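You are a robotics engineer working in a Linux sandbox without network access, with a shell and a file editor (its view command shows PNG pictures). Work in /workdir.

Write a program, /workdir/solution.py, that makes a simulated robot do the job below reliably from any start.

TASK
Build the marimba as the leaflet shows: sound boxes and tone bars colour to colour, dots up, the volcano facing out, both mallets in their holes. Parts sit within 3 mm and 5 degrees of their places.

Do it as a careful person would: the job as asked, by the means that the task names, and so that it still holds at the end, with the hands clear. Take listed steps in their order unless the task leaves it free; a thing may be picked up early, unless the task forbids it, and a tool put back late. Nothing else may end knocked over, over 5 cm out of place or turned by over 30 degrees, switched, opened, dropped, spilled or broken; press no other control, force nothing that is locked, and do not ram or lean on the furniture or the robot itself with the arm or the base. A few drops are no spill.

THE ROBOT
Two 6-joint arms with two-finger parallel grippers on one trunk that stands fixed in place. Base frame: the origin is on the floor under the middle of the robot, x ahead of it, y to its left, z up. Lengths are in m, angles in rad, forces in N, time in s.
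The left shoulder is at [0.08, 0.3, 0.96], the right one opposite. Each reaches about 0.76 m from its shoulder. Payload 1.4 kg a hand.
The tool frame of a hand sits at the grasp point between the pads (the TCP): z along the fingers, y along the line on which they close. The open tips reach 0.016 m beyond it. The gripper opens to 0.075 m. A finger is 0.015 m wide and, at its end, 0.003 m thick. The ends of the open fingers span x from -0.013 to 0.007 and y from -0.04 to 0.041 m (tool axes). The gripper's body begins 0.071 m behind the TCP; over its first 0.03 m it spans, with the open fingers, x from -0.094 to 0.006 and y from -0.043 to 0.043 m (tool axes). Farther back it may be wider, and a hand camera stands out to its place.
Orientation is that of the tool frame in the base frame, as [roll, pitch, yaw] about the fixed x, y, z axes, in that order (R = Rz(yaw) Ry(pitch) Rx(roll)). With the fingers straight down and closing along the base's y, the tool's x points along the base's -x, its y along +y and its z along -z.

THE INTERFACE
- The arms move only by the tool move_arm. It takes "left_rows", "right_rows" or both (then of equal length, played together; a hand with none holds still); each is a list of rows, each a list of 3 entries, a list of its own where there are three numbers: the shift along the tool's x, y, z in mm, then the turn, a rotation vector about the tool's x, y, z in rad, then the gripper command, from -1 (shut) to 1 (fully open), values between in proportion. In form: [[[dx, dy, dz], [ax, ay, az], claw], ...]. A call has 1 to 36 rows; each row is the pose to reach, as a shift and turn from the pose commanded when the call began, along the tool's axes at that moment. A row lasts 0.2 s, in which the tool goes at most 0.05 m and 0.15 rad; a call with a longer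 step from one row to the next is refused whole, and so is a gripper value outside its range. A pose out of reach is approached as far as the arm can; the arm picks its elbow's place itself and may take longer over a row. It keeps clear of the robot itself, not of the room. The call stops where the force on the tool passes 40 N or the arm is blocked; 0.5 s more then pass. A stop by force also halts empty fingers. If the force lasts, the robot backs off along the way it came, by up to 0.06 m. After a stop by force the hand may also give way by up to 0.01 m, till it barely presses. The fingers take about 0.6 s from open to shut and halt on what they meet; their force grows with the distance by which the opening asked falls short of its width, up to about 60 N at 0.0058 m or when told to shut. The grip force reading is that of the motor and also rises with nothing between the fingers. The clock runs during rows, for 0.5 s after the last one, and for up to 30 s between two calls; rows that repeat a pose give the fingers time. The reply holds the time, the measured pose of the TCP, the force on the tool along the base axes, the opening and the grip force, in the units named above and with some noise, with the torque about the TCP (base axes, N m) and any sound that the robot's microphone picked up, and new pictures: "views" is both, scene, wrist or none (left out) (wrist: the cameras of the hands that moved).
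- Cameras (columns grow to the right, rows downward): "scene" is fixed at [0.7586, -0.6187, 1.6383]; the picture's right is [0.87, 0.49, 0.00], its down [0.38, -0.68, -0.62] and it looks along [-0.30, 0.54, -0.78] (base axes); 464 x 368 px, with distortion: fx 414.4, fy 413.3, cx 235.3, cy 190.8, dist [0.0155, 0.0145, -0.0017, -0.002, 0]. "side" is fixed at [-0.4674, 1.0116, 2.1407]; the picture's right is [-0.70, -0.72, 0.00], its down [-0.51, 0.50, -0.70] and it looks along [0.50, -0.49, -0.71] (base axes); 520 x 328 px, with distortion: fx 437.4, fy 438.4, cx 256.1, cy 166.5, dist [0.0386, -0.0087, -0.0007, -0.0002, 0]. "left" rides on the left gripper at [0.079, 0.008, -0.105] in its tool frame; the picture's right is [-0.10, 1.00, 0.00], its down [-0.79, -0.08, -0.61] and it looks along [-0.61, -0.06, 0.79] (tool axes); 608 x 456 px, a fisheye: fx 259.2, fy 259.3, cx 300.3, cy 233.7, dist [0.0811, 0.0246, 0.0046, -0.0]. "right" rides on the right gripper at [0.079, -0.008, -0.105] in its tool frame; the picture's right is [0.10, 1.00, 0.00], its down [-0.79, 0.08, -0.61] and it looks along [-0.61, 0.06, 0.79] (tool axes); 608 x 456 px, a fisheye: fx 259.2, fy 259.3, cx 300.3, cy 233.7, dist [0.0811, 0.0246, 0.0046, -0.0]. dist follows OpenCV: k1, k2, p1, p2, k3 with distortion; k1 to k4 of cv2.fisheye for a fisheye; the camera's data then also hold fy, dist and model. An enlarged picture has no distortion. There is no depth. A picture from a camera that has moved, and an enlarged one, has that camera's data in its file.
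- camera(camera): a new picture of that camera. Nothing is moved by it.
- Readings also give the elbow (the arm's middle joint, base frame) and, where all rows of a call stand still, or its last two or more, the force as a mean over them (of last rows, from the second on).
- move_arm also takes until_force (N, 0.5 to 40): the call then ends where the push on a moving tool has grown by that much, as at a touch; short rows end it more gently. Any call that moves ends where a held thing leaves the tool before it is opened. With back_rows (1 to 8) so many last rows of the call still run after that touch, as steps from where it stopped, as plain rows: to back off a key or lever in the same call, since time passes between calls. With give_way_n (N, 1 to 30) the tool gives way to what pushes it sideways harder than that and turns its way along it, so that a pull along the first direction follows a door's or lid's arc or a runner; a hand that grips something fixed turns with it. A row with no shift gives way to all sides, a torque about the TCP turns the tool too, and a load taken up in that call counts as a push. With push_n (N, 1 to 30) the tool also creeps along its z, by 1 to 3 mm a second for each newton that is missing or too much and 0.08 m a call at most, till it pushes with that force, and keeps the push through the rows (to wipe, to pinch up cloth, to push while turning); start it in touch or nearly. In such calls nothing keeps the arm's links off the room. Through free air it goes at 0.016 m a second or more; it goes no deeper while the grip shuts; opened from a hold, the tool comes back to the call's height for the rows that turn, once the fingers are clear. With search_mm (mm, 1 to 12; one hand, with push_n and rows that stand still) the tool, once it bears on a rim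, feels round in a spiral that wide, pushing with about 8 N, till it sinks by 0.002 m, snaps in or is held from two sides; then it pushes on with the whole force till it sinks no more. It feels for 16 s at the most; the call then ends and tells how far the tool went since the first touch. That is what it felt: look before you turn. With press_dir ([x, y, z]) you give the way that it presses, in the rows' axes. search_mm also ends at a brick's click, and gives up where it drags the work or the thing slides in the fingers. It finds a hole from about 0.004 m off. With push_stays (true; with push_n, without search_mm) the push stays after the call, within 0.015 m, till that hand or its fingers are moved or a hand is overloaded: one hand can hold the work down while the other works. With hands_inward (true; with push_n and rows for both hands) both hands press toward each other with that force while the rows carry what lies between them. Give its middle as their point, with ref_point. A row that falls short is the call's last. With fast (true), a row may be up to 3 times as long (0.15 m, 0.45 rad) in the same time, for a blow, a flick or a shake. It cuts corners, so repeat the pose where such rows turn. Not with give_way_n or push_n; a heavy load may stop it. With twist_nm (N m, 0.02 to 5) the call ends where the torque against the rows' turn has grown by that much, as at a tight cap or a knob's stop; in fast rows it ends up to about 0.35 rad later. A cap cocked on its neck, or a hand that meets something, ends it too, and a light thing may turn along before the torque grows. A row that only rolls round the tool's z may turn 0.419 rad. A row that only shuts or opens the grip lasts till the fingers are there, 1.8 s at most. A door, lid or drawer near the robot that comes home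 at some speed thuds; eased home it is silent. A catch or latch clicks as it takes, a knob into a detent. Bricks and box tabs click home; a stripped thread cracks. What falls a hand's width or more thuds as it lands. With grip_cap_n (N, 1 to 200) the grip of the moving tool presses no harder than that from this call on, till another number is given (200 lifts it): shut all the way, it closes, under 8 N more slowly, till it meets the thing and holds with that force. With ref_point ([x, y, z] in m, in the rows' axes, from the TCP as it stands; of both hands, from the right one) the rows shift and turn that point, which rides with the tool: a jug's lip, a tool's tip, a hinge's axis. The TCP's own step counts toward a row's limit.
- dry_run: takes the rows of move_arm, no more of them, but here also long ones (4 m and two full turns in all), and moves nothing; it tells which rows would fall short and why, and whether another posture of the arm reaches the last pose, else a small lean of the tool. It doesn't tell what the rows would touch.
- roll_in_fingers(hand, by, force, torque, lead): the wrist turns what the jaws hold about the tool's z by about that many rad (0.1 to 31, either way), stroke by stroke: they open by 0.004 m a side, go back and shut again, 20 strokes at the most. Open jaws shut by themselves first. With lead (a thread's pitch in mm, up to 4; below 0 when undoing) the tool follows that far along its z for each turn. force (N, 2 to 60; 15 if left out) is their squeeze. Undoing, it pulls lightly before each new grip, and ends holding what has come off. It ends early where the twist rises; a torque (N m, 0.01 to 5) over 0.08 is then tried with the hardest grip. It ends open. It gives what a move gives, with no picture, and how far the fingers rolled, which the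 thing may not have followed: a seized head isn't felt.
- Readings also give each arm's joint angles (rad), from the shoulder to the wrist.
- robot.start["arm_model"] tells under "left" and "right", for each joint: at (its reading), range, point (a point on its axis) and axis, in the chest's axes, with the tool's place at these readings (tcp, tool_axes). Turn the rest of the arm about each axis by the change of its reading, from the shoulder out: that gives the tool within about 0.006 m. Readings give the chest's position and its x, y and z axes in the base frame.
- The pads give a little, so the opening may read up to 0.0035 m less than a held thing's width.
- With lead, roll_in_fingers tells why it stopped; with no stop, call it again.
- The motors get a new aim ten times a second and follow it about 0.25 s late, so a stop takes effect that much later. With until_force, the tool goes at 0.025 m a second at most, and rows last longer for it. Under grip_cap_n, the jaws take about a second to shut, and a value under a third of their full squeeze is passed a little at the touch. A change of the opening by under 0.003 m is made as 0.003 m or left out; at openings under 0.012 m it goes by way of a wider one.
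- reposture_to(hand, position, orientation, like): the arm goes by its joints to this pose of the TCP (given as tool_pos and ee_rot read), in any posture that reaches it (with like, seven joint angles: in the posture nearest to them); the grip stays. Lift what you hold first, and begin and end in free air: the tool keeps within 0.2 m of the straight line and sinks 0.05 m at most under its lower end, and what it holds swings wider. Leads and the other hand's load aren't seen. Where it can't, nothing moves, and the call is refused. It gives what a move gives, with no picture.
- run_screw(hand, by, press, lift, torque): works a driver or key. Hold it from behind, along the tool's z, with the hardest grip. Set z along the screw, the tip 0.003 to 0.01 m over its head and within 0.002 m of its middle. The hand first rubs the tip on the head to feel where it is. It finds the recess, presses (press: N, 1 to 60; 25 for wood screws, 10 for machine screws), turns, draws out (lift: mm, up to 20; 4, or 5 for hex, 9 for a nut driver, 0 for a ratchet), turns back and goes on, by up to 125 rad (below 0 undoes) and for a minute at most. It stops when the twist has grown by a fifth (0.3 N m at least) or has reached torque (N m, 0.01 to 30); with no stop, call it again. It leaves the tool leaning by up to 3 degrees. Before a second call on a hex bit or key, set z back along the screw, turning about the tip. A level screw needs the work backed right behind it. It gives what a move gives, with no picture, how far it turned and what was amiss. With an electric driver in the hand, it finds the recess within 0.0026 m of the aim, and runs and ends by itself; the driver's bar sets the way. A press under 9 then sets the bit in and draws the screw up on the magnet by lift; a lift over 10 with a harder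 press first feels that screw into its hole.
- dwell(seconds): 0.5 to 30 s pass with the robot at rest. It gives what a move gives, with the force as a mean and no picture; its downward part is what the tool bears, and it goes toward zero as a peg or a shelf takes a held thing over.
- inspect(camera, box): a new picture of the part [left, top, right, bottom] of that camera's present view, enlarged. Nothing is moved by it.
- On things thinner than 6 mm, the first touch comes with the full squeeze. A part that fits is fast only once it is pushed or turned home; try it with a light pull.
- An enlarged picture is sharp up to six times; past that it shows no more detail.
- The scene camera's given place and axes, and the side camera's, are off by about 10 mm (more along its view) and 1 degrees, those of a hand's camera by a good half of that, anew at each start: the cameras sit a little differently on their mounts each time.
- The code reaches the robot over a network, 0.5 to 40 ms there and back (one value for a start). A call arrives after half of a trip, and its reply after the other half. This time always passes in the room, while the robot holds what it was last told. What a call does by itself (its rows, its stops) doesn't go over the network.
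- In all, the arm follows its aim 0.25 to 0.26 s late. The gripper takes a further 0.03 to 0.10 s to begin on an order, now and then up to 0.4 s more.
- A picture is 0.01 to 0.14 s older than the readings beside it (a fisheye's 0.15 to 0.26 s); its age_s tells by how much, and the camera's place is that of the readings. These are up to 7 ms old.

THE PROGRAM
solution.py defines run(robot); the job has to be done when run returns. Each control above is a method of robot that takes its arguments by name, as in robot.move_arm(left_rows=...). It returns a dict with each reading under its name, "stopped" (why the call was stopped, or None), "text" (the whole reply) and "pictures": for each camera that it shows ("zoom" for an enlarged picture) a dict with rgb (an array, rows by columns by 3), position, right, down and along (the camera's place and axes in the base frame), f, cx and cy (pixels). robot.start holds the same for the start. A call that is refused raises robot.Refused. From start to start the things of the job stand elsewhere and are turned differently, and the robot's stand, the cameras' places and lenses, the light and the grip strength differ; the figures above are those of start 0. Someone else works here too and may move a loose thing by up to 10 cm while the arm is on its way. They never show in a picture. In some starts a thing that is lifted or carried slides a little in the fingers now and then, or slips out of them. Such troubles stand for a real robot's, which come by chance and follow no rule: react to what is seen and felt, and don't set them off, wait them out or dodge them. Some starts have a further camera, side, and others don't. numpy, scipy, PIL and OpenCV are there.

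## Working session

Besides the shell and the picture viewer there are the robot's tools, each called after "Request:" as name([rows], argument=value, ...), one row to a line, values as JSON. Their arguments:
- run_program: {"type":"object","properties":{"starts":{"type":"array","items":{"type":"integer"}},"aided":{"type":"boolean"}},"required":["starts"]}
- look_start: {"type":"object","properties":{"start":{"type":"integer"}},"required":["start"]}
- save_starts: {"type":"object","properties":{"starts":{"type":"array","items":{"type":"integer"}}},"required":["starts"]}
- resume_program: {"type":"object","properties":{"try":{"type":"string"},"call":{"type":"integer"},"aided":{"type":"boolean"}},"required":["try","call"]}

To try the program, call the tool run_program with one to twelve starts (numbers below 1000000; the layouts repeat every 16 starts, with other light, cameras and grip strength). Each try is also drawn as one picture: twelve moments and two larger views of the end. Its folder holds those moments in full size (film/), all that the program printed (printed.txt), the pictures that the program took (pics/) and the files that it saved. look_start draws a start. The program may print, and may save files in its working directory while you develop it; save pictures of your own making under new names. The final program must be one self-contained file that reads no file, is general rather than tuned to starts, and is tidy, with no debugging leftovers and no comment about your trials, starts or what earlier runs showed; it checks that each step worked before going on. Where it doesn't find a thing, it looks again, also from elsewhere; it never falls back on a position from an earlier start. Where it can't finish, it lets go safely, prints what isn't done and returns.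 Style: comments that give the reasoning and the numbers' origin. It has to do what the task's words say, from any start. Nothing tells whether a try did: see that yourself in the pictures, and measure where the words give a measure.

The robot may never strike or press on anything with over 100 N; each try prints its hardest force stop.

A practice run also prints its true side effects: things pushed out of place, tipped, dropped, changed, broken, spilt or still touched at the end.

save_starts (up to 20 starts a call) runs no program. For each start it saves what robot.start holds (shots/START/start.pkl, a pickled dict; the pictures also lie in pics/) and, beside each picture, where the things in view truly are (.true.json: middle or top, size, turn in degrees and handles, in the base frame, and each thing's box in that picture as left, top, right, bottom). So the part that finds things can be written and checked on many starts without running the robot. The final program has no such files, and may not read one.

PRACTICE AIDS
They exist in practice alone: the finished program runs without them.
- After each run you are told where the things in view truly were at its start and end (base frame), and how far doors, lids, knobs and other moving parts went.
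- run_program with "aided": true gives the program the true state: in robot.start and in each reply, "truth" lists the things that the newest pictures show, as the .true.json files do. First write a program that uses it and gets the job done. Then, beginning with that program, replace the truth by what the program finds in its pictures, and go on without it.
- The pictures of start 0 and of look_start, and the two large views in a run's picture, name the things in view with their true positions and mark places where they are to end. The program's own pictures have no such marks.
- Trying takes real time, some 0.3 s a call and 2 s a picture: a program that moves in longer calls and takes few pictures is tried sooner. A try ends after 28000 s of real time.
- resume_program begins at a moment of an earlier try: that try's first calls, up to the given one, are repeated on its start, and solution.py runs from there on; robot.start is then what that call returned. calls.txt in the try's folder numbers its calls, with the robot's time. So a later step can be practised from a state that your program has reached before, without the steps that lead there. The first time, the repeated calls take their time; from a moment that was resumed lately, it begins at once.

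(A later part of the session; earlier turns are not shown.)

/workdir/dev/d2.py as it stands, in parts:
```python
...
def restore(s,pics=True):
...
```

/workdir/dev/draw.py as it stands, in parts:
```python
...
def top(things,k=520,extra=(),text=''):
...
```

```bash
cd /workdir && cat src/d_fit.py
```

```text
# ======================================================================================
# Pictures, and fitting shapes to the edges in them
# ======================================================================================

# Shadows and gloss change lightness far more than hue, so lightness counts less in an edge.
LAB_WEIGHTS = np.array([0.6, 1.0, 1.0], np.float32)


def to_lab(rgb):
    return cv2.cvtColor(np.asarray(rgb, np.float32) / 255, cv2.COLOR_RGB2Lab) * LAB_WEIGHTS


def round_off(rgb):
    """How the cameras bend bright values toward white."""
    return rgb * 1.03 / (1 + (rgb / 255) ** 3.6) ** (1 / 3.6)


PAINT_LAB = to_lab(round_off(np.array([list(PAINTS.values())])))[0]


def colour_codes(rgb):
    """A cell number for each colour: fine in hue and saturation, coarse in lightness."""
    red, green, blue = np.moveaxis(np.asarray(rgb, np.float32), -1, 0)
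    total = red + green + blue + 30
    cells = [(red - green) / total * 56 + 24, (green - blue) / total * 56 + 30, np.log(total / 30) * 4.9]
    return np.ravel_multi_index([cell.astype(int) for cell in cells], CODE_CELLS, "clip").astype(np.uint16)


def colour_odds():
    """For each colour code and paint, the log of how much likelier the colour is on that paint than
    on any. Paints are tried under many lights: dim light is warm, having bounced off wood, and
    gloss adds white. A twentieth of all pixels are taken to show something else altogether."""
    rng, count = np.random.default_rng(0), 60000
    dimming = rng.normal(-0.05, 0.17, (count, 1)) + rng.exponential(0.45, (count, 1)) * (rng.random((count, 1)) < 0.64)
    warmth = np.maximum(dimming, 0) * rng.random((count, 1)) + rng.normal(0, 0.04, (count, 1))
    light = np.exp(-dimming - warmth * [-0.17, 0.19, 0.8] + rng.normal(0, 0.012, (count, 3)))
    gloss = rng.exponential(np.where(rng.random((count, 1)) < 0.34, 47, 5))
    vividness, noise = rng.normal(1, 0.055, (count, 1)), rng.normal(0, 1.2, (count, 3)) - rng.exponential(6, (count, 1))
    shares = []
    for paint in PAINTS.values():
        rgb = round_off(np.hypot(paint * light, gloss * np.exp(-dimming / 2)))
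        rgb = rgb * vividness + rgb.mean(1, keepdims=True) * (1 - vividness) + noise
        cells = np.bincount(colour_codes(np.maximum(rgb, 0)), minlength=np.prod(CODE_CELLS)).reshape(CODE_CELLS)
        shares.append(gaussian_filter(cells / count, 0.6).ravel())
    shares = np.transpose(shares)
    odds = np.log(0.95 * shares / (shares.mean(1, keepdims=True) + 2e-6) + 0.05)
    odds[:, PAINT["unknown"]] = 0.5
    return odds.astype(np.float32)


CODE_CELLS = (64, 56, 17)
ODDS = colour_odds()


class View:
    """An enlarged (so undistorted) picture with its camera's pose T: x right, y down, z along."""

    CELL = 4        # pixels to a cell of the chart

    def __init__(self, picture, camera="", postures=None, gains=(1, 1, 1)):
        self.raw, self.f, self.camera, self.postures = picture["rgb"], picture["f"], camera, postures
        self.centre = np.array([picture["cx"], picture["cy"]], float)
        self.size = np.array(self.raw.shape[1::-1])
        self.T, self.layers = camera_pose(picture), {}
        self.riders, self.others = [], []           # the robot's links: those that carry the camera, and the rest
        self.balance(gains)

    def balance(self, gains):
        rgb = cv2.GaussianBlur(np.minimum(self.raw * np.float32(gains), 255), (0, 0), 0.7)
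        self.lab, self.codes = to_lab(rgb), colour_codes(rgb)

    @property
    def eye(self):
        return self.T[:3, 3]

    def project(self, points):
        """Pixels and depths of points in the base frame."""
        local = (points - self.eye) @ self.T[:3, :3]
        return local[..., :2] / np.maximum(local[..., 2:], 1e-3) * self.f + self.centre, local[..., 2]

    def rays(self, pixels):
        flat = (pixels - self.centre) / self.f
        return unit(np.concatenate([flat, np.ones_like(flat[..., :1])], -1)) @ self.T[:3, :3].T

    def holds(self, pixels, border=3):
        return ((pixels > border) & (pixels < self.size - 1 - border)).all(-1)

    def slope(self, level):
        """Colour gradients of the picture at 1 / 2**level of its size."""
        small = self.lab
        for _ in range(level):
            small = cv2.pyrDown(small)
        return [cv2.Sobel(small, -1, dx, 1 - dx, scale=1 / 8) for dx in (1, 0)]

    def chart(self, scene):
        """The distance and the paint that a scene puts in each cell of the picture."""
        columns, rows = (np.arange(0, side, self.CELL) + (self.CELL - 1) / 2 for side in self.size)
        depth, paint = np.full((len(rows), len(columns)), 9.0), np.full((len(rows), len(columns)), PAINT["unknown"])
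        for thing in scene + self.riders + self.others:
            seen_as = inv(self.T) @ thing.T
            if thing not in self.layers or np.abs(self.layers[thing][0] - seen_as).max() > 0.002:
                outline, ahead = self.project(carry(thing.T, thing.shape.hull))
                low, high = (outline.min(0), outline.max(0)) if ahead.min() > 0.01 else ((0, 0), self.size * (ahead.max() > 0))
                window = tuple(slice(*np.searchsorted(axis, (low[k], high[k]))) for k, axis in ((1, rows), (0, columns)))
                pixels = np.stack(np.meshgrid(columns[window[1]], rows[window[0]]), -1)
                far, _, colour, _ = trace(self.eye, self.rays(pixels.reshape(-1, 2)), [thing])
                self.layers[thing] = seen_as, window, far.astype(np.float32), colour.astype(np.uint8)
            _, window, far, colour = self.layers[thing]
            nearer = far.reshape(depth[window].shape) < depth[window]
            depth[window][nearer], paint[window][nearer] = far[nearer.ravel()], colour[nearer.ravel()]
        return depth, paint


def camera_pose(picture):
    axes = np.array([picture["right"], picture["down"], picture["along"]]).T
    return pose(rexp(rlog(axes)), picture["position"])


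def lookup(image, pixels, smooth=True):
    """Values of an image at an array (n, m, 2) of pixels."""
    return cv2.remap(image, np.ascontiguousarray(pixels, np.float32), None,
                     cv2.INTER_LINEAR if smooth else cv2.INTER_NEAREST, borderMode=cv2.BORDER_REPLICATE)


class Edges:
    """The points on the edges of `sought` that a view should show, with the colour step
    expected across each. `scene` is everything that can hide them or lie behind them."""

    def __init__(self, view, sought, scene, spacing=4.0, most=900):
        self.view, scene = view, scene + view.riders + view.others
        found = [self.candidates(thing, scene.index(thing), spacing, most) for thing in sought]
        points, ways, owner, index = (np.concatenate(column) for column in zip(*found))
        pixels, depth = view.project(points)
        tangent = unit(view.project(points + 0.1 * MM * ways)[0] - pixels)
        across = tangent[:, ::-1] * [-1, 1]
        # A ray a little to each side tells whether the edge is in sight and what it divides.
        sides = [trace(view.eye, view.rays(pixels + step * across), scene) for step in (-0.9, 0.9)]
        (d0, o0, p0, n0), (d1, o1, p1, n1) = sides
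        distance = norm(points - view.eye)
        slack = 1 * MM + 5 * distance / view.f
        jump = np.abs(d0 - d1) > 2 * slack
        keep = ((np.abs(np.minimum(d0, d1) - distance) < slack) & ((o0 == owner) | (o1 == owner))
                & ((p0 != p1) | jump | ((n0 * n1).sum(1) < 0.8)))
        step = PAINT_LAB[p1] - PAINT_LAB[p0]
        plain = (norm(step) < 12) | (p0 == PAINT["unknown"]) | (p1 == PAINT["unknown"])
        self.points, self.pixels, self.across = points[keep], pixels[keep], across[keep]
        self.depth, self.owner, self.index = depth[keep], owner[keep], index[keep]
        self.step, self.plain = unit(step[keep]).astype(np.float32), plain[keep]
        self.scene = scene

    def candidates(self, thing, owner, spacing, most):
        shape, view = thing.shape, self.view
        sight = spot(inv(thing.T), view.eye) - shape.edge_points
        facing = np.einsum("nfc,nc->nf", shape.edge_faces, sight) > 0
        shown = np.where(shape.edge_soft, facing[:, 0] != facing[:, 1], facing.any(1))
        points = carry(thing.T, shape.edge_points)
        pixels, depth = view.project(points)
        length = EDGE_STEP * view.f / np.maximum(depth, 0.01) * norm(np.cross(shape.edge_ways, unit(sight)))
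        rank = np.arange(len(points)) / max(len(points), 1) * spacing / np.maximum(length, 1e-6)
        index = np.nonzero(shown & (rank < 1) & (depth > 0.03) & view.holds(pixels))[0]
        index = index[np.argsort(rank[index])[:most]]
        return points[index], shape.edge_ways[index] @ thing.T[:3, :3].T, np.full(len(index), owner), index

    def __len__(self):
        return len(self.points)

    def motion(self, freedoms):
        """Pixels moved by each point for a unit of each freedom: (n, 2, 6 * len(freedoms))."""
        view = self.view
        flat = (self.pixels - view.centre) / view.f
        axes = view.T[:3, :3].T
        pull = (axes[:2] - flat[:, :, None] * axes[2]) * (view.f / self.depth)[:, None, None]
        columns = []
        for freedom in freedoms:
            moves = np.array([thing in freedom.members for thing in self.scene], float)[self.owner]
            moves -= view in freedom.members
            twist = np.concatenate([pull, np.cross((self.points - freedom.centre)[:, None], pull)], 2)
            columns.append(moves[:, None, None] * twist @ freedom.basis)
        return np.concatenate(columns, 2)

    def strength(self, slope, chosen=slice(None)):
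        """The part of colour slopes (n, m, 3) across the edges that is of the expected kind."""
        size = np.sqrt(np.einsum("nmc,nmc->nm", slope, slope)) + 1e-3
        along = np.maximum(np.einsum("nmc,nc->nm", slope, self.step[chosen]), 0)
        return np.where(self.plain[chosen, None], 0.6 * size, along * along / size)

    def seek(self, reach):
        """The peaks of strength within `reach` pixels: offsets (n, m) and heights from 0 to 1."""
        steps = np.arange(-reach - 2, reach + 3.0)
        line = self.pixels[:, None] + steps[:, None] * self.across[:, None]
        beside = self.across[:, None, ::-1] * [-1.2, 1.2]
        colours = sum(lookup(self.view.lab, line + k * beside) for k in (-1, 0, 1)) / 3
        strength = self.strength((colours[:, 2:] - colours[:, :-2]) / 2)
        before, middle, after = strength[:, :-2], strength[:, 1:-1], strength[:, 2:]
        peak = (middle > before) & (middle >= after) & (middle > 0.8)
        offsets = steps[2:-2] + (before - after) / np.minimum(2 * (before + after - 2 * middle), -1e-6) * peak
        return offsets, peak * middle / (middle + 3)

    def agreement(self):
        """For each point, from 0 to 1, how surely the picture has its edge just there."""
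        if not len(self):
            return np.zeros(0)
        offsets, heights = self.seek(3)
        width = np.maximum(1.3, 0.6 * MM * self.view.f / self.depth)[:, None]
        return (np.minimum(2 * heights, 1) * np.exp(-0.5 * (offsets / width) ** 2)).max(1)


class Freedom:
    """Things and views that may move together, by about `shifts` and `turns` along the axes of `pivot`."""

    def __init__(self, members, pivot, shifts=0, turns=0):
        self.members = list(members) + [link for member in members for link in getattr(member, "riders", [])]
        self.centre, self.moved = pivot[:3, 3].copy(), np.zeros(6)
        self.basis = np.zeros((6, 6))
        self.basis[:3, :3], self.basis[3:, 3:] = pivot[:3, :3] * shifts, pivot[:3, :3] * turns

    def move(self, amount):
        twist = self.basis @ amount
        change = shift(self.centre + twist[:3]) @ pose(rexp(twist[3:])) @ shift(-self.centre)
        for member in self.members:
            member.T = change @ member.T
        self.centre, self.moved = self.centre + twist[:3], self.moved + amount


def apply_moves(freedoms, amounts):
    for freedom, amount in zip(freedoms, amounts.reshape(-1, 6)):
        freedom.move(amount)


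def fit_roughly(views, sought, scene, freedoms, tries=500, rounds=7):
    """Cross-entropy search through the freedoms' range, on ever finer copies of the pictures."""
    sets = []
    for view in views:
        edges = Edges(view, sought, scene, spacing=5, most=2400 // len(sought) + 100)
        chosen = np.lexsort((np.random.default_rng(0).random(len(edges)), edges.plain))[:max(400 // len(views), 150)]
        if len(chosen) > 5:
            sets.append((edges, chosen, edges.motion(freedoms)[chosen].astype(np.float32)))
    if not sets:
        return
    rng = np.random.default_rng(1)
    moved = np.concatenate([freedom.moved for freedom in freedoms])
    mean, spread = np.zeros(len(moved)), np.eye(len(moved)) * 1.3
    for _ in range(rounds):
        trials = mean + rng.standard_normal((tries, len(mean))) @ spread.T
        trials[0] = mean
        score, count, finest = 0, 0, True
        for edges, chosen, motion in sets:
            scatter = np.sqrt(((motion @ spread) ** 2).sum((1, 2)).mean())
            level = int(np.clip(np.log2(scatter / 2.5 + 1e-6), 0, 3))
            finest &= scatter < 2
            pixels = edges.pixels[chosen, None] + np.swapaxes(motion @ trials.T.astype(np.float32), 1, 2)
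            across = edges.across[chosen].astype(np.float32)
            slope = sum(lookup(image, pixels / 2 ** level, False) * across[:, k, None, None]
                        for k, image in enumerate(edges.view.slope(level)))
            strength = edges.strength(slope, chosen)
            score, count = score + (strength / (strength + 3)).sum(0), count + len(chosen)
        best = trials[np.argsort(0.002 * ((trials + moved) ** 2).sum(1) - score / count)[:tries // 12]]
        mean = best.mean(0)
        spread = np.linalg.cholesky(np.cov(best.T) + 0.15 * spread @ spread.T + 1e-9 * np.eye(len(mean)))
        if finest:
            break
    apply_moves(freedoms, mean)


def fit_finely(views, sought, scene, freedoms, reaches=(6, 3), most=700):
    """Robust least squares on the nearest fitting edges. Gives the covariance of the freedoms."""
    size = 6 * len(freedoms)
    information = np.eye(size)
    for reach in reaches:
        sets = [edges for edges in (Edges(view, sought, scene, most=most) for view in views) if len(edges)]
        if not sets:
            break
        slope = np.vstack([np.einsum("nc,nck->nk", e.across, e.motion(freedoms)) for e in sets])
        offsets, heights = (np.vstack(column) for column in zip(*[e.seek(reach) for e in sets]))
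        # Neighbouring points err alike, so each counts as a reading good to 2 px or 1 mm.
        trust = np.concatenate([np.where(e.plain, 0.6, 1) / (4 + (MM * e.view.f / e.depth) ** 2 / 2) for e in sets])
        moved, amounts = np.concatenate([freedom.moved for freedom in freedoms]), np.zeros(size)
        for width in np.geomspace(reach / 1.5, max(reach / 4, 0.9), 6):
            misses = offsets - (slope @ amounts)[:, None]
            weights = heights * np.exp(-0.5 * (misses / width) ** 2)
            pick = np.arange(len(misses)), weights.argmax(1)
            weighted = slope * (weights[pick] * trust)[:, None]
            information = weighted.T @ slope + np.eye(size)
            amounts = np.linalg.solve(information, weighted.T @ offsets[pick] - moved)
        apply_moves(freedoms, amounts)
    return np.linalg.inv(information)


def fit(views, sought, scene, freedoms):
    fit_roughly(views, sought, scene, freedoms)
    return fit_finely(views, sought, scene, freedoms)


def matches(views, things, scene):
    """For each thing, how well its clear edges agree with the pictures (0 to 1), and how many are in sight."""
    sums = np.zeros((len(things), 2))
    for edges in (Edges(view, things, scene) for view in views):
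        agreement = edges.agreement()
        for k, thing in enumerate(things):
            own = (edges.owner == edges.scene.index(thing)) & ~edges.plain
            sums[k] += agreement[own].sum(), own.sum()
    return [(total / (count + 3), count) for total, count in sums]


def match(views, thing, scene):
    return matches(views, [thing], scene)[0]
```

```bash
cd /workdir && cat src/f_find.py dev/dbg.py dev/y1.py dev/lib.py dev/d2.py dev/rl.py dev/draw.py dev/build.py
```

```text
# ======================================================================================
# Finding things: poses are tried out against the colours of many pictures at once
# ======================================================================================

class Evidence:
    """What some views show that a scene doesn't account for."""

    def __init__(self, views, scene):
        self.charts = [(view, *view.chart(scene)) for view in views]

    def near(self, point, most):
        """Keep the views that show that place best."""
        def worth(chart):
            points = point + grid(*[(-0.025, 0, 0.025)] * 3)
            return self.read(chart, points.T, 0)[0].size / max(norm(chart[0].eye - point) / chart[0].f, 0.0007) ** 0.5

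        chosen = Evidence([], [])
        chosen.charts = sorted(self.charts, key=worth, reverse=True)[:most]
        return chosen

    @staticmethod
    def read(chart, points, paints, normals=None, rivals=()):
        """For those of the points (3, n) that are in sight: their index, the gain in log odds if they had
        these paints rather than the scene's or a rival one, and how squarely and closely they are seen."""
        view, depth, expected = chart
        sight = points - view.eye[:, None].astype(np.float32)
        x, y, z = view.T[:3, :3].T.astype(np.float32) @ sight
        scale = view.f / np.maximum(z, 1e-3)
        u, v = x * scale + np.float32(view.centre[0] + 0.5), y * scale + np.float32(view.centre[1] + 0.5)
        facing = np.ones_like(z) if normals is None else -(normals * sight).sum(0)
        index = np.nonzero((z > 0.03) & (u > 0) & (u < view.size[0]) & (v > 0) & (v < view.size[1]) & (facing > 0))[0]
        u, v, far = u[index].astype(int), v[index].astype(int), np.sqrt(x[index] ** 2 + y[index] ** 2 + z[index] ** 2)
        cell = v // view.CELL * depth.shape[1] + u // view.CELL
        # Where rivals are named, only the known counts as a background: the room may have any colour.
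        clear = (far < depth.ravel()[cell] + 0.004) & (depth.ravel()[cell] < (5 if rivals else 10))
        index, far, codes = index[clear], far[clear], view.codes[v[clear], u[clear]]
        gain = (ODDS[codes, paints if np.isscalar(paints) else paints[index]]
                - np.max([ODDS[codes, other] for other in (expected.ravel()[cell[clear]], *rivals)], 0))
        return index, gain, facing[index] / far * np.minimum(1, (0.0012 * view.f / far) ** 2)

    def score(self, shape, T, count=150):
        """For poses (n, 4, 4): the gain summed over the surface in sight, and that surface (cm2)."""
        skin, R = shape.skin[:count], T[:, :3, :3].astype(np.float32)
        points = np.moveaxis(R @ skin.T.astype(np.float32) + T[:, :3, 3:].astype(np.float32), 1, 0).reshape(3, -1)
        normals = np.moveaxis(R @ shape.skin_normals[:count].T.astype(np.float32), 1, 0).reshape(3, -1)
        paints, total, seen = np.tile(shape.skin_paints[:count], len(T)), 0, 0
        for chart in self.charts:
            index, gain, weight = self.read(chart, points, paints, normals)
            total = total + np.bincount(index // len(skin), gain * weight, len(T))
            seen = seen + np.bincount(index // len(skin), weight, len(T))
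        return np.array([total, seen]) * shape.area * 1e4 / len(skin)

    def lead(self, thing, paint):
        """By how much a note's colour fits a thing's patches of it better than the table, wood or another note's."""
        if paint >= len(COLOURS):
            return 1.0
        patch = thing.shape.skin_paints == paint
        points = carry(thing.T, thing.shape.skin[patch]).T
        normals = thing.T[:3, :3] @ thing.shape.skin_normals[patch].T
        rivals = [paint, PAINT["table"], PAINT["wood"]] + list(range(len(COLOURS)))
        sums = np.array([[(gain @ weight, weight.sum()) for _, gain, weight in
                          (self.read(chart, points, rival, normals) for chart in self.charts)] for rival in rivals]).sum(1)
        return (sums[0, 0] - sums[np.not_equal(rivals, paint), 0].max()) / (sums[0, 1] + 1)

    def spots(self, paint, points, count):
        """The points that look most like a paint from all sides, at least 35 mm apart."""
        heat, found, columns = np.zeros(len(points)), [], np.ascontiguousarray(points.T, np.float32)
        for chart in self.charts:
            index, gain, _ = self.read(chart, columns, paint, rivals=(PAINT["unknown"], PAINT["wood"]))
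            heat[index] += np.where(gain > 0, gain, 0.6 * gain)
        while len(found) < count and heat.max() > 0:
            found.append(points[heat.argmax()])
            heat[norm(points - found[-1]) < 0.035] = 0
        return found

    def climb(self, shape, T, shifts, turns, count=150, rounds=6, tries=120):
        """Cross-entropy search for a better pose, never sunk into the table."""
        rng, spread = np.random.default_rng(0), np.concatenate([np.broadcast_to(shifts, 3), np.broadcast_to(turns, 3)])
        for _ in range(rounds):
            twists = rng.standard_normal((tries, 6)) * spread * (np.arange(tries) > 0)[:, None]
            middle = spot(T, shape.middle)
            trials = pose(rexp(twists[:, 3:]), middle + twists[:, :3]) @ shift(-middle) @ T
            if spread[2]:
                trials[:, 2, 3] += np.maximum(TABLE_TOP - carry(trials, shape.hull)[..., 2].min(1), 0)
            order = np.argsort(-self.score(shape, trials, count)[0])
            T, spread = trials[order[0]], 0.3 * spread + 0.55 * np.sqrt((twists[order[:tries // 8]] ** 2).mean(0))
        return T


def flat_poses(xs, ys, yaws):
    x, y, yaw = grid(xs, ys, yaws).T
    return pose(rz(yaw), np.c_[x, y, np.full(len(x), TABLE_TOP)])


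def sliding(things, shifts, turn):
    """The freedom of things that lie on the table."""
    return Freedom(things, shift(things[0].centre), (shifts, shifts, 0), (0, 0, turn))


def distinct(poses, scores, count, shape, apart):
    """The best poses whose points lie, on average, at least `apart` from those of a better one."""
    chosen, points, scores = [], carry(poses, shape.skin[:12]), np.array(scores, float)
    while len(chosen) < count and np.isfinite(scores.max()):
        best = scores.argmax()
        chosen.append(poses[best])
        scores[norm(points - points[best]).mean(1) < apart] = -np.inf
    return chosen


def flat_guesses(evidence, shape, poses, count, step):
    """The best few of many poses on the table, each improved."""
    scores = np.concatenate([evidence.score(shape, part, 80)[0] for part in np.array_split(poses, len(poses) // 1500 + 1)])
    return [evidence.climb(shape, T, (step, step, 0), (0, 0, step / shape.radius), 400, tries=40)
            for T in distinct(poses, scores, count, shape, 3 * step)]


def loose_guesses(evidence, shape, paint, places, count=3):
    """Likely poses of a small part that has a patch of this paint, in any attitude. Most parts
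    lie on the table or stand upright, so most of the poses tried do."""
    rng, guesses = np.random.default_rng(0), []
    marks = shape.skin[shape.skin_paints == paint]
    sides = np.array([np.eye(3), np.eye(3), rx(np.pi), rx(np.pi / 2), rx(-np.pi / 2), ry(np.pi / 2), ry(-np.pi / 2)])
    for place in evidence.spots(paint, places, count):
        local = evidence.near(place, 7)
        level = rz(rng.uniform(0, 2 * np.pi, 1100)) @ sides[rng.integers(len(sides), size=1100)]
        R = np.concatenate([level, Rotation.random(900, rng).as_matrix()])
        poses = pose(R, place - np.einsum("nij,nj->ni", R, marks[rng.integers(len(marks), size=len(R))]))
        height = carry(poses, shape.hull)[..., 2].min(1) - TABLE_TOP
        poses[:, 2, 3] -= height * ((height < 0) | (np.arange(len(R)) < len(level)) & (height < 0.012))
        scores = local.score(shape, poses, 60)[0] - 1e6 * (height < -0.012)
        guesses += [(score, local, T) for T in distinct(poses, scores, 4, shape, 0.015)
                    for score in local.score(shape, T[None])[0]]
    guesses.sort(key=lambda guess: -guess[0])
    return [local.climb(shape, T, 0.005, 0.15) for _, local, T in guesses[:2 * count]]


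def lain_down(thing):
    """If a thing is close to lying on a side of its hull, on the table, that very pose."""
    shape, R = thing.shape, thing.T[:3, :3]
    down = R @ shape.sides[(shape.sides @ R[2]).argmin()]
    T = shift(thing.centre) @ pose(rexp(np.cross(down, -UP))) @ shift(-thing.centre) @ thing.T
    T[2, 3] += TABLE_TOP - carry(T, shape.hull)[:, 2].min()
    return T if down[2] < -0.95 and norm(carry(T, shape.hull) - carry(thing.T, shape.hull)).max() < 0.007 else None


def polish(thing, views, scene, flat=False):
    """Fit a thing's edges in the views that show it best. Lying flat is far likelier than nearly so."""
    scene = [other for other in scene if other is not thing] + [thing]
    sized = [(len(Edges(view, [thing], scene, spacing=12)), k) for k, view in enumerate(views)
             if view.holds(view.project(thing.centre)[0], -thing.shape.radius * view.f / 0.2)]
    views = [views[k] for size, k in sorted(sized, reverse=True)[:6] if size > 4]
    if not views:
        return 0.0
    turn, tilted = 0.003 / thing.shape.radius, (-1, None)
    if not flat:
        fit(views, [thing], scene, [Freedom([thing], shift(thing.centre), 0.003, 1.5 * turn)])
        tilted, level = (match(views, thing, scene)[0], thing.T), lain_down(thing)
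        if level is None:
            return tilted[0]
        thing.T = level
    fit(views, [thing], scene, [sliding([thing], 0.004 if flat else 0.002, turn)])
    agreement = match(views, thing, scene)[0]
    if agreement < tilted[0] - 0.12:
        agreement, thing.T = tilted
    return agreement


def choose(thing, guesses, views, evidence, scene, flat=False):
    """Move a thing to the guess that fits best in colours and edges; gives its mean gain and its match."""
    results = [(-np.inf, 0, 0, thing.T)]
    if guesses:
        scores = evidence.score(thing.shape, np.array(guesses), 400)[0]
        good = scores >= scores.max() - 0.4 * abs(scores.max())
        for T in distinct(np.array(guesses)[good], scores[good], 4, thing.shape, 0.004):
            thing.T = T
            edges = polish(thing, views, scene, flat)
            total, seen = evidence.score(thing.shape, thing.T[None], 600)[:, 0]
            results.append((total * (edges + 0.2) ** np.sign(total), total / (seen + 5), edges, thing.T))
    _, gain, edges, thing.T = max(results, key=lambda result: result[0])
    return gain, edges
import pickle,time,os,sys
np.set_printoptions(precision=1,suppress=True,linewidth=200)
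class Spy:
    def __init__(s,robot,n=0): s.r=robot;s.log=[];s.start=robot.start;s.Refused=robot.Refused;s.n=n;s.t=0;s.t0=time.time()
    def __getattr__(s,n):
        if n.startswith('__'): raise AttributeError(n)
        def call(**kw):
            r=getattr(s.r,n)(**kw);s.n+=1;s.t=r.get('t',s.t);return r
        return call
SPY=None;LOG=[];MOVES=[];NLOOK=[0];STATE={}
def say(*a):
    LOG.append(f'[{SPY.n} t{SPY.t:.0f} r{time.time()-SPY.t0:.0f}] '+' '.join(map(str,a)))
    with open('log.txt','a') as f: f.write(LOG[-1]+'\n')
def _overlay(view,sought,scene):
    im=view.raw[:,:,::-1].copy();e=Edges(view,sought,scene,spacing=4,most=900)
    if len(e):
        for u,s,p in zip(e.pixels,e.agreement(),e.plain): im[int(round(u[1])),int(round(u[0]))]=(0,255,0) if s>.5 else (255,128,0) if p else (255,0,255)
    return im
def TRACE(kind,*A):
    if kind=='look':
        arm,views,sought,scores,eye,own=A
        say('look',arm.name[0],len(views),'eye',(eye.basis@eye.moved)*1000,'; '.join(f'{t.name} {s:.2f}/{c:.0f}'+(f' {norm((own[t].basis@own[t].moved)[:3])*1000:.1f}' if t in own else '') for t,(s,c) in scores.items() if s<.55 and c>25 or t is arm.held or t.name=='frame'))
        os.makedirs('looks',exist_ok=True);pickle.dump(({n:t.T for n,t in STATE['w'].things.items()},[(v.camera,v.T,v.f,v.centre,[l.T for l in v.riders],[l.T for l in v.others],v.raw[::40,::40].sum()) for v in views],STATE['w'].gains),open(f'looks/{SPY.n:04d}.pkl','wb'));ims=[_overlay(v,sought,STATE['w'].scene) for v in views];H=max(i.shape[0] for i in ims)
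        cv2.imwrite(f'looks/{SPY.n:04d}.jpg',np.hstack([np.pad(i,((0,H-i.shape[0]),(0,0),(0,0))) for i in ims]),[1,92,cv2.IMWRITE_JPEG_SAMPLING_FACTOR,cv2.IMWRITE_JPEG_SAMPLING_FACTOR_444])
    elif kind=='reached':
        arm,thing,stop,miss=A;say('reached',thing.name,f'miss {miss*1000:.1f} room {stop.room*1000:.1f} open {stop.opening*1000:.0f}','off(tool)',(inv(tool_of(stop))@arm.tool)[:3,3]*1000,'q',np.round(arm.q,2).tolist())
    elif kind=='closed': say('closed',f'{A[0].width*1000:.1f}/{A[2]*1000:.1f}')
    elif kind=='lined': say('lined',f'miss {A[2]*1000:.1f} moved {A[3]*1000:.1f}')
    elif kind=='stroke': say('stroke short',A[2]*1000)
    elif kind=='lowered': say('lowered',A[2].mean(0)*1000,f'zmax {A[2][:,2].max()*1000:.1f}')
    elif kind in('part','fingers'): pass
    else: say(kind,*A)
_send=Arm.send
def send(s,aims,opening=None,**o):
    m0,a0=s.motors.copy(),s.aim.copy()
    try: return _send(s,aims,opening,**o)
    finally: MOVES.append((SPY.n,s.side,m0,a0,np.array(aims),s.motors.copy(),bool(s.held),sys._getframe(1).f_code.co_name))
Arm.send=send
def shape_names(): return dict(frame=FRAME,rack=RACK,table=TABLE,leaflet=LEAFLET,stand=STAND,trunk=TRUNK,**{n:p[0] for n,p in PARTS.items()})
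def checkpoint(w,tag=''):
    d=dict(n=SPY.n,things={n:(t.T,t.doubt) for n,t in w.things.items()},arms={n:{k:(v.name if k=='held' and v else v) for k,v in a.__dict__.items() if k!='robot'} for n,a in w.arms.items()},
           rest={k:v for k,v in w.__dict__.items() if k not in('robot','arms','things')},start={**SPY.start,'pictures':{k:{**p,'rgb':cv2.imencode('.jpg',p['rgb'])[1]} for k,p in SPY.start['pictures'].items()}})
    os.makedirs('ck',exist_ok=True);pickle.dump(d,open(f'ck/{SPY.n:04d}.pkl','wb'));pickle.dump(MOVES,open('moves.pkl','wb'));say('checkpoint',tag)
def load_world(path,robot):
    d=pickle.load(open(path,'rb'));robot.start=d['start'];robot.n=d['n']
    for p in robot.start['pictures'].values(): p['rgb']=cv2.imdecode(p['rgb'],1)
    w=World(robot);SH=shape_names();w.things={}
    for n,(T,doubt) in d['things'].items(): w.things[n]=Thing(n,SH[n],T);w.things[n].doubt=doubt
    w.__dict__.update(d['rest'])
    for n,a in w.arms.items():
        a.__dict__.update(d['arms'][n]);a.held=w.things[a.held] if a.held else None
    return w
def begin(robot,resume=None):
    global SPY
    SPY=Spy(robot)
    if resume: w=STATE['w']=load_world(resume,SPY);return w
    w=STATE['w']=World(SPY)
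    for a in w.arms.values():
        if a.tool[2,3]<1.0: a.follow(np.clip(a.solve(shift(np.outer(np.linspace(0,1.02-a.tool[2,3],6)[1:],UP))@a.tool)[0],a.lowest,a.highest))
    w.take_stock(w.survey(w.arms.values()));checkpoint(w,'stock');return w
def direct(w,name):
    thing=w[name];berth=seat_of(w,name);best=None
    for arm in w.arms.values():
        A=stops_to_take(w,arm,thing,grasps_of(thing.shape),HOME)
        if not len(A): continue
        B=stops_to_put(w,arm,thing,berth,A.grasps[:600],HOME)
        ia={n:k for k,n in enumerate(A.grasps.number)}
        total=B.cost+np.array([A.cost[ia[n]] for n in B.grasps.number])-B.grasps.cost
        order=np.argsort(total)
        for k in order[np.unique(np.geomspace(1,max(len(order),1),30).astype(int)-1)[:len(order)]]:
            if best and total[k]>best[0]-.3: break
            a=A[ia[B.grasps.number[k]]];b=a and B[k]
            if b and (not best or a.cost+b.cost-a.grasp.cost[0]<best[0]): best=(a.cost+b.cost-a.grasp.cost[0],a,b)
    return best
def run(robot):
    w=begin(robot);done=0
    for name in ['red box','green box','purple box','panel','red bar','green bar','purple bar','first mallet','second mallet']:
        if name not in w.things: continue
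        try:
            plan=direct(w,name)
            if not plan: say('no plan',name);continue
            c,a,b=plan;arm=a.arm;say('PLAN',name,arm.name,f'{c:.1f}',a.empty_way,b.loaded_way)
            w.park(w.other(arm));take(w,w[name],a);put(w,arm,seat_of(w,name));done+=1
            say('DONE',name,(inv(w['frame'].T@SEATS[name])@w[name].T)[:3,3]*1000);w.seated.add(name);checkpoint(w,name)
        except Setback as e:
            say('SETBACK',e);checkpoint(w,name)
            if any(a.held for a in w.arms.values()): break
    print(done,[l for l in LOG if 'SETBACK' in l or 'no plan' in l],LOG[-1])
import sys,glob,json,pickle,os,time
sys.path.insert(0,'/workdir/dev')
def load_src(*names):
    for f in sorted(glob.glob('/workdir/src/*.py')):
        if not names or os.path.basename(f)[0] in names: exec(compile(open(f).read(),f,'exec'),globals())
load_src(*os.environ.get('SRC',''))
np.set_printoptions(precision=2,suppress=True,linewidth=170)
from mont import mont
from truth import truth
def load_pic(f):
    j=json.load(open(f[:-4]+'.json'));j['rgb']=cv2.imread(f)[:,:,::-1].copy();return j
def overlay(view,sought,scene,scale=1,crop=None,spacing=2,col=None):
    im=cv2.resize(view.raw[:,:,::-1],None,fx=scale,fy=scale,interpolation=cv2.INTER_CUBIC)
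    e=Edges(view,sought,scene,spacing=spacing,most=9000);a=e.agreement()
    for u,s,p in zip((e.pixels+.5)*scale-.5,a,e.plain):
        c=col or ((0,255,0) if s>.5 else (255,128,0) if p else (255,0,255))
        x,y=int(round(u[0])),int(round(u[1]));im[y:y+1+(scale>1.6),x:x+1+(scale>1.6)]=c
    if crop is not None:
        uv=view.project(np.vstack([carry(t.T,t.shape.hull) for t in crop]))[0]*scale
        lo=np.maximum(uv.min(0)-15,0).astype(int);hi=(uv.max(0)+15).astype(int);im=im[lo[1]:hi[1],lo[0]:hi[0]]
    return im
def unfish(p,f=230,W=760,H=620):
    K=np.array([[p['f'],0,p['cx']],[0,p['fy'],p['cy']],[0,0,1]]);N=np.array([[f,0,W/2],[0,f,H/2+20],[0,0,1.]])
    m=cv2.fisheye.initUndistortRectifyMap(K,np.array(p['dist'],float),np.eye(3),N,(W,H),cv2.CV_32FC1)
    o=dict(p);o.update(rgb=cv2.remap(p['rgb'],*m,cv2.INTER_CUBIC,borderMode=cv2.BORDER_REPLICATE),f=f,cx=N[0,2],cy=N[1,2]);return o
def survey(s):
    st,rec=pickle.load(open(f'/workdir/data/{s}.pkl','rb'))
    for r in rec: r['pic']['rgb']=cv2.imdecode(r['pic']['rgb'],1)
    return st,rec
from lib import *
import lib
def world_from(s,pics=True):
    st,rec=survey(s)
    class Rb: start=st
    w=World(Rb);return w,[w.put_arms(View(r['pic'],r['cam'],r['arms'])) for r in rec if pics]
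def report(w,s):
    t=truth(s);f=t['marimba frame'];F=pose(rz(f['yaw']*DEG),(*f['centre'][:2],.74))@shift((-.011,.002,0));G=F@inv(w['frame'].T);bad=[]
    for n,th in w.things.items():
        b=t.get(n.replace(' bar',' dotted tone bar').replace(' box',' sound box'))
        if b:
            T=G@th.T;e=norm(T[:3,3]-b['centre'])*1000;tl=np.degrees(np.arccos(np.clip(T[2,2],-1,1)))
            if e>5 or abs(tl-b['tilt'])>3.5: bad.append(f'{n} {e:.1f} tilt {tl:.0f}/{b["tilt"]}')
    d=gap(F,w['frame'].T)
    return f"gauge {d[0]*1000:.0f}mm {d[1]/DEG:.1f}deg edge {w['table'].T[0,3]-w['frame'].T[0,3]:.3f} missing {[n for n in list(PARTS)+['rack','leaflet','stand'] if n not in w.things]} {bad}"
def dump(w,s,views): pickle.dump(({n:t.T for n,t in w.things.items()},{n:(a.errors,a.doubt) for n,a in w.arms.items()},w.gains,{v.f*1e6+v.raw[::50,::50].sum():v.T for v in views}),open(f'/workdir/data/w{s}.pkl','wb'))
SH=dict(frame=FRAME,rack=RACK,table=TABLE,leaflet=LEAFLET,stand=STAND,trunk=TRUNK,**{n:p[0] for n,p in PARTS.items()})
def restore(s,pics=True):
    T,E,G,V=pickle.load(open(f'/workdir/data/w{s}.pkl','rb'));w,views=world_from(s,pics);w.gains=G;keep=[]
    for n,a in w.arms.items(): a.errors,a.doubt=E[n]
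    w.things={n:Thing(n,SH[n],t) for n,t in T.items()}
    for v in views:
        k=v.f*1e6+v.raw[::50,::50].sum()
        if k in V:
            w.put_arms(v);X=V[k]@inv(v.T);v.T=V[k];v.balance(G[v.camera]);keep.append(v)
            for r in v.riders: r.T=X@r.T
    return w,keep
def crops(w,views,names,n=4,size=300,grow=.03):
    rows=[]
    for name in names:
        t=w[name] if isinstance(name,str) else name;sc=[x for x in w.scene if x is not t]+[t];best=sorted(views,key=lambda v:-len(Edges(v,[t],sc,spacing=12)))[:n];row=[]
        for v in best:
            c,z=v.project(t.centre);h=(t.shape.radius+grow)*v.f/z;k=size/2/h;im=overlay(v,[t],sc,scale=k,spacing=6/k)
            row.append(cv2.getRectSubPix(im,(size,size),tuple(map(float,c*k))))
        rows.append(np.hstack(row))
    return np.vstack(rows)
if __name__=='__main__':
    for s in map(int,sys.argv[1:]):
        t0=time.time()
        def tr(kind,*A):
            if kind!="part": print(kind,A[1]*1000,np.round(A[2],2).ravel());return
            c,n,g,a,t,l=A
            if len(sys.argv)<3 or (a<.6 or g<.8 or (l or 0)<0) and c>2: print(f'   {c} {n} {g:.2f} {a:.2f} {l or 0:.2f}',t.centre.round(3) if t.T is not None else '',f'{time.time()-t0:.0f}')
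        lib.TRACE=tr
        w,v=world_from(s)
        try: v=w.take_stock(v)
        except Setback as e: print(s,e);continue
        print(s,len(v),f'{time.time()-t0:.0f}s',report(w,s),flush=True);dump(w,s,v)
from d2 import *
exec(open('/workdir/dev/dbg.py').read().replace('Arm.send=send',''),lib.__dict__)
class Fake:
    Refused=Exception
    def __init__(s,run): s.run=run;s.queue=[]
    def inspect(s,camera,box): return {'pictures':{'zoom':load_pic(s.queue.pop(0))}}
def world_at(run,n=None):
    f=sorted(glob.glob(f'/workdir/runs/{run}/ck/*.pkl'));f=f[-1] if n is None else [x for x in f if int(x[-8:-4])<=n][-1]
    return lib.load_world(f,Fake(run))
from d2 import *
def top(things,k=520,extra=(),text=''):
    im=np.full((int(.8*k),int(1.26*k),3),235,np.uint8);P=lambda p:np.c_[(.63-p[:,1])*k,(.92-p[:,0])*k].round().astype(np.int32)
    for s in(1,-1):
        for r in(.555,.65,.75): cv2.circle(im,tuple(P(np.array([[.06,.3*s]]))[0].tolist()),int(r*k),(205,205,205),1)
    B=[]
    for t in list(things)+list(extra):
        if t.name=='table': cv2.line(im,*[tuple(p.tolist()) for p in P(np.array([[t.T[0,3],1],[t.T[0,3],-1]]))],(150,150,150));continue
        c=t.name.split()[0];col=np.clip(PAINTS.get(c,dict(frame=(150,110,70),rack=(200,170,120),panel=(230,220,90),stand=(150,110,70),leaflet=(255,255,255),robot=(120,160,200)).get(c,(70,70,70))),0,255)[::-1]
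        for b in blocks_at(t.shape.blocks,t.T): B.append((b[:,2].max(),cv2.convexHull(P(b)),tuple(map(int,col))))
    for z,h,c in sorted(B,key=lambda b:b[0]): cv2.fillConvexPoly(im,h,c);cv2.polylines(im,[h],True,(40,40,40),1)
    cv2.putText(im,text,(5,22),0,.7,(0,0,200),2);return im
if __name__=='__main__':
    ims=[top(restore(s,False)[0].scene,400,text=str(s)) for s in range(16)]
    cv2.imwrite('/workdir/v/a.png',np.vstack([np.hstack(ims[i:i+4]) for i in range(0,16,4)]))
import sys,glob,os
# usage: build.py LETTERS [extra files]
parts=[open(f).read().rstrip() for f in sorted(glob.glob('/workdir/src/*.py')) if sys.argv[1]=='all' or os.path.basename(f)[0] in sys.argv[1]]
parts+=[open(f).read().rstrip() for f in sys.argv[2:]]
open('/workdir/solution.py','w').write('\n\n\n'.join(parts)+'\n')
```

```bash
cd /workdir && export OMP_NUM_THREADS=1 && cat > dev/draw2.py <<'E'
from draw import *
for h in (0,1):
    ims=[top(restore(s,False)[0].scene,620,text=str(s))[20:-20] for s in range(8*h,8*h+8)]
    cv2.imwrite(f'/workdir/v/a{h}.png',np.vstack([np.hstack(ims[i:i+2]) for i in range(0,8,2)]))
E
python dev/draw2.py; ls runs/011_start7 runs/011_start7/film
```

```text
runs/011_start7:
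calls.txt
ck
film
film.png
log.txt
looks
moves.pkl
pics
printed.txt
solution.py

runs/011_start7/film:
00_0s.png
01_20s.png
02_38s.png
03_64s.png
04_115s.png
05_131s.png
06_159s.png
07_180s.png
08_214s.png
09_253s.png
10_283s.png
11_337s.png
```

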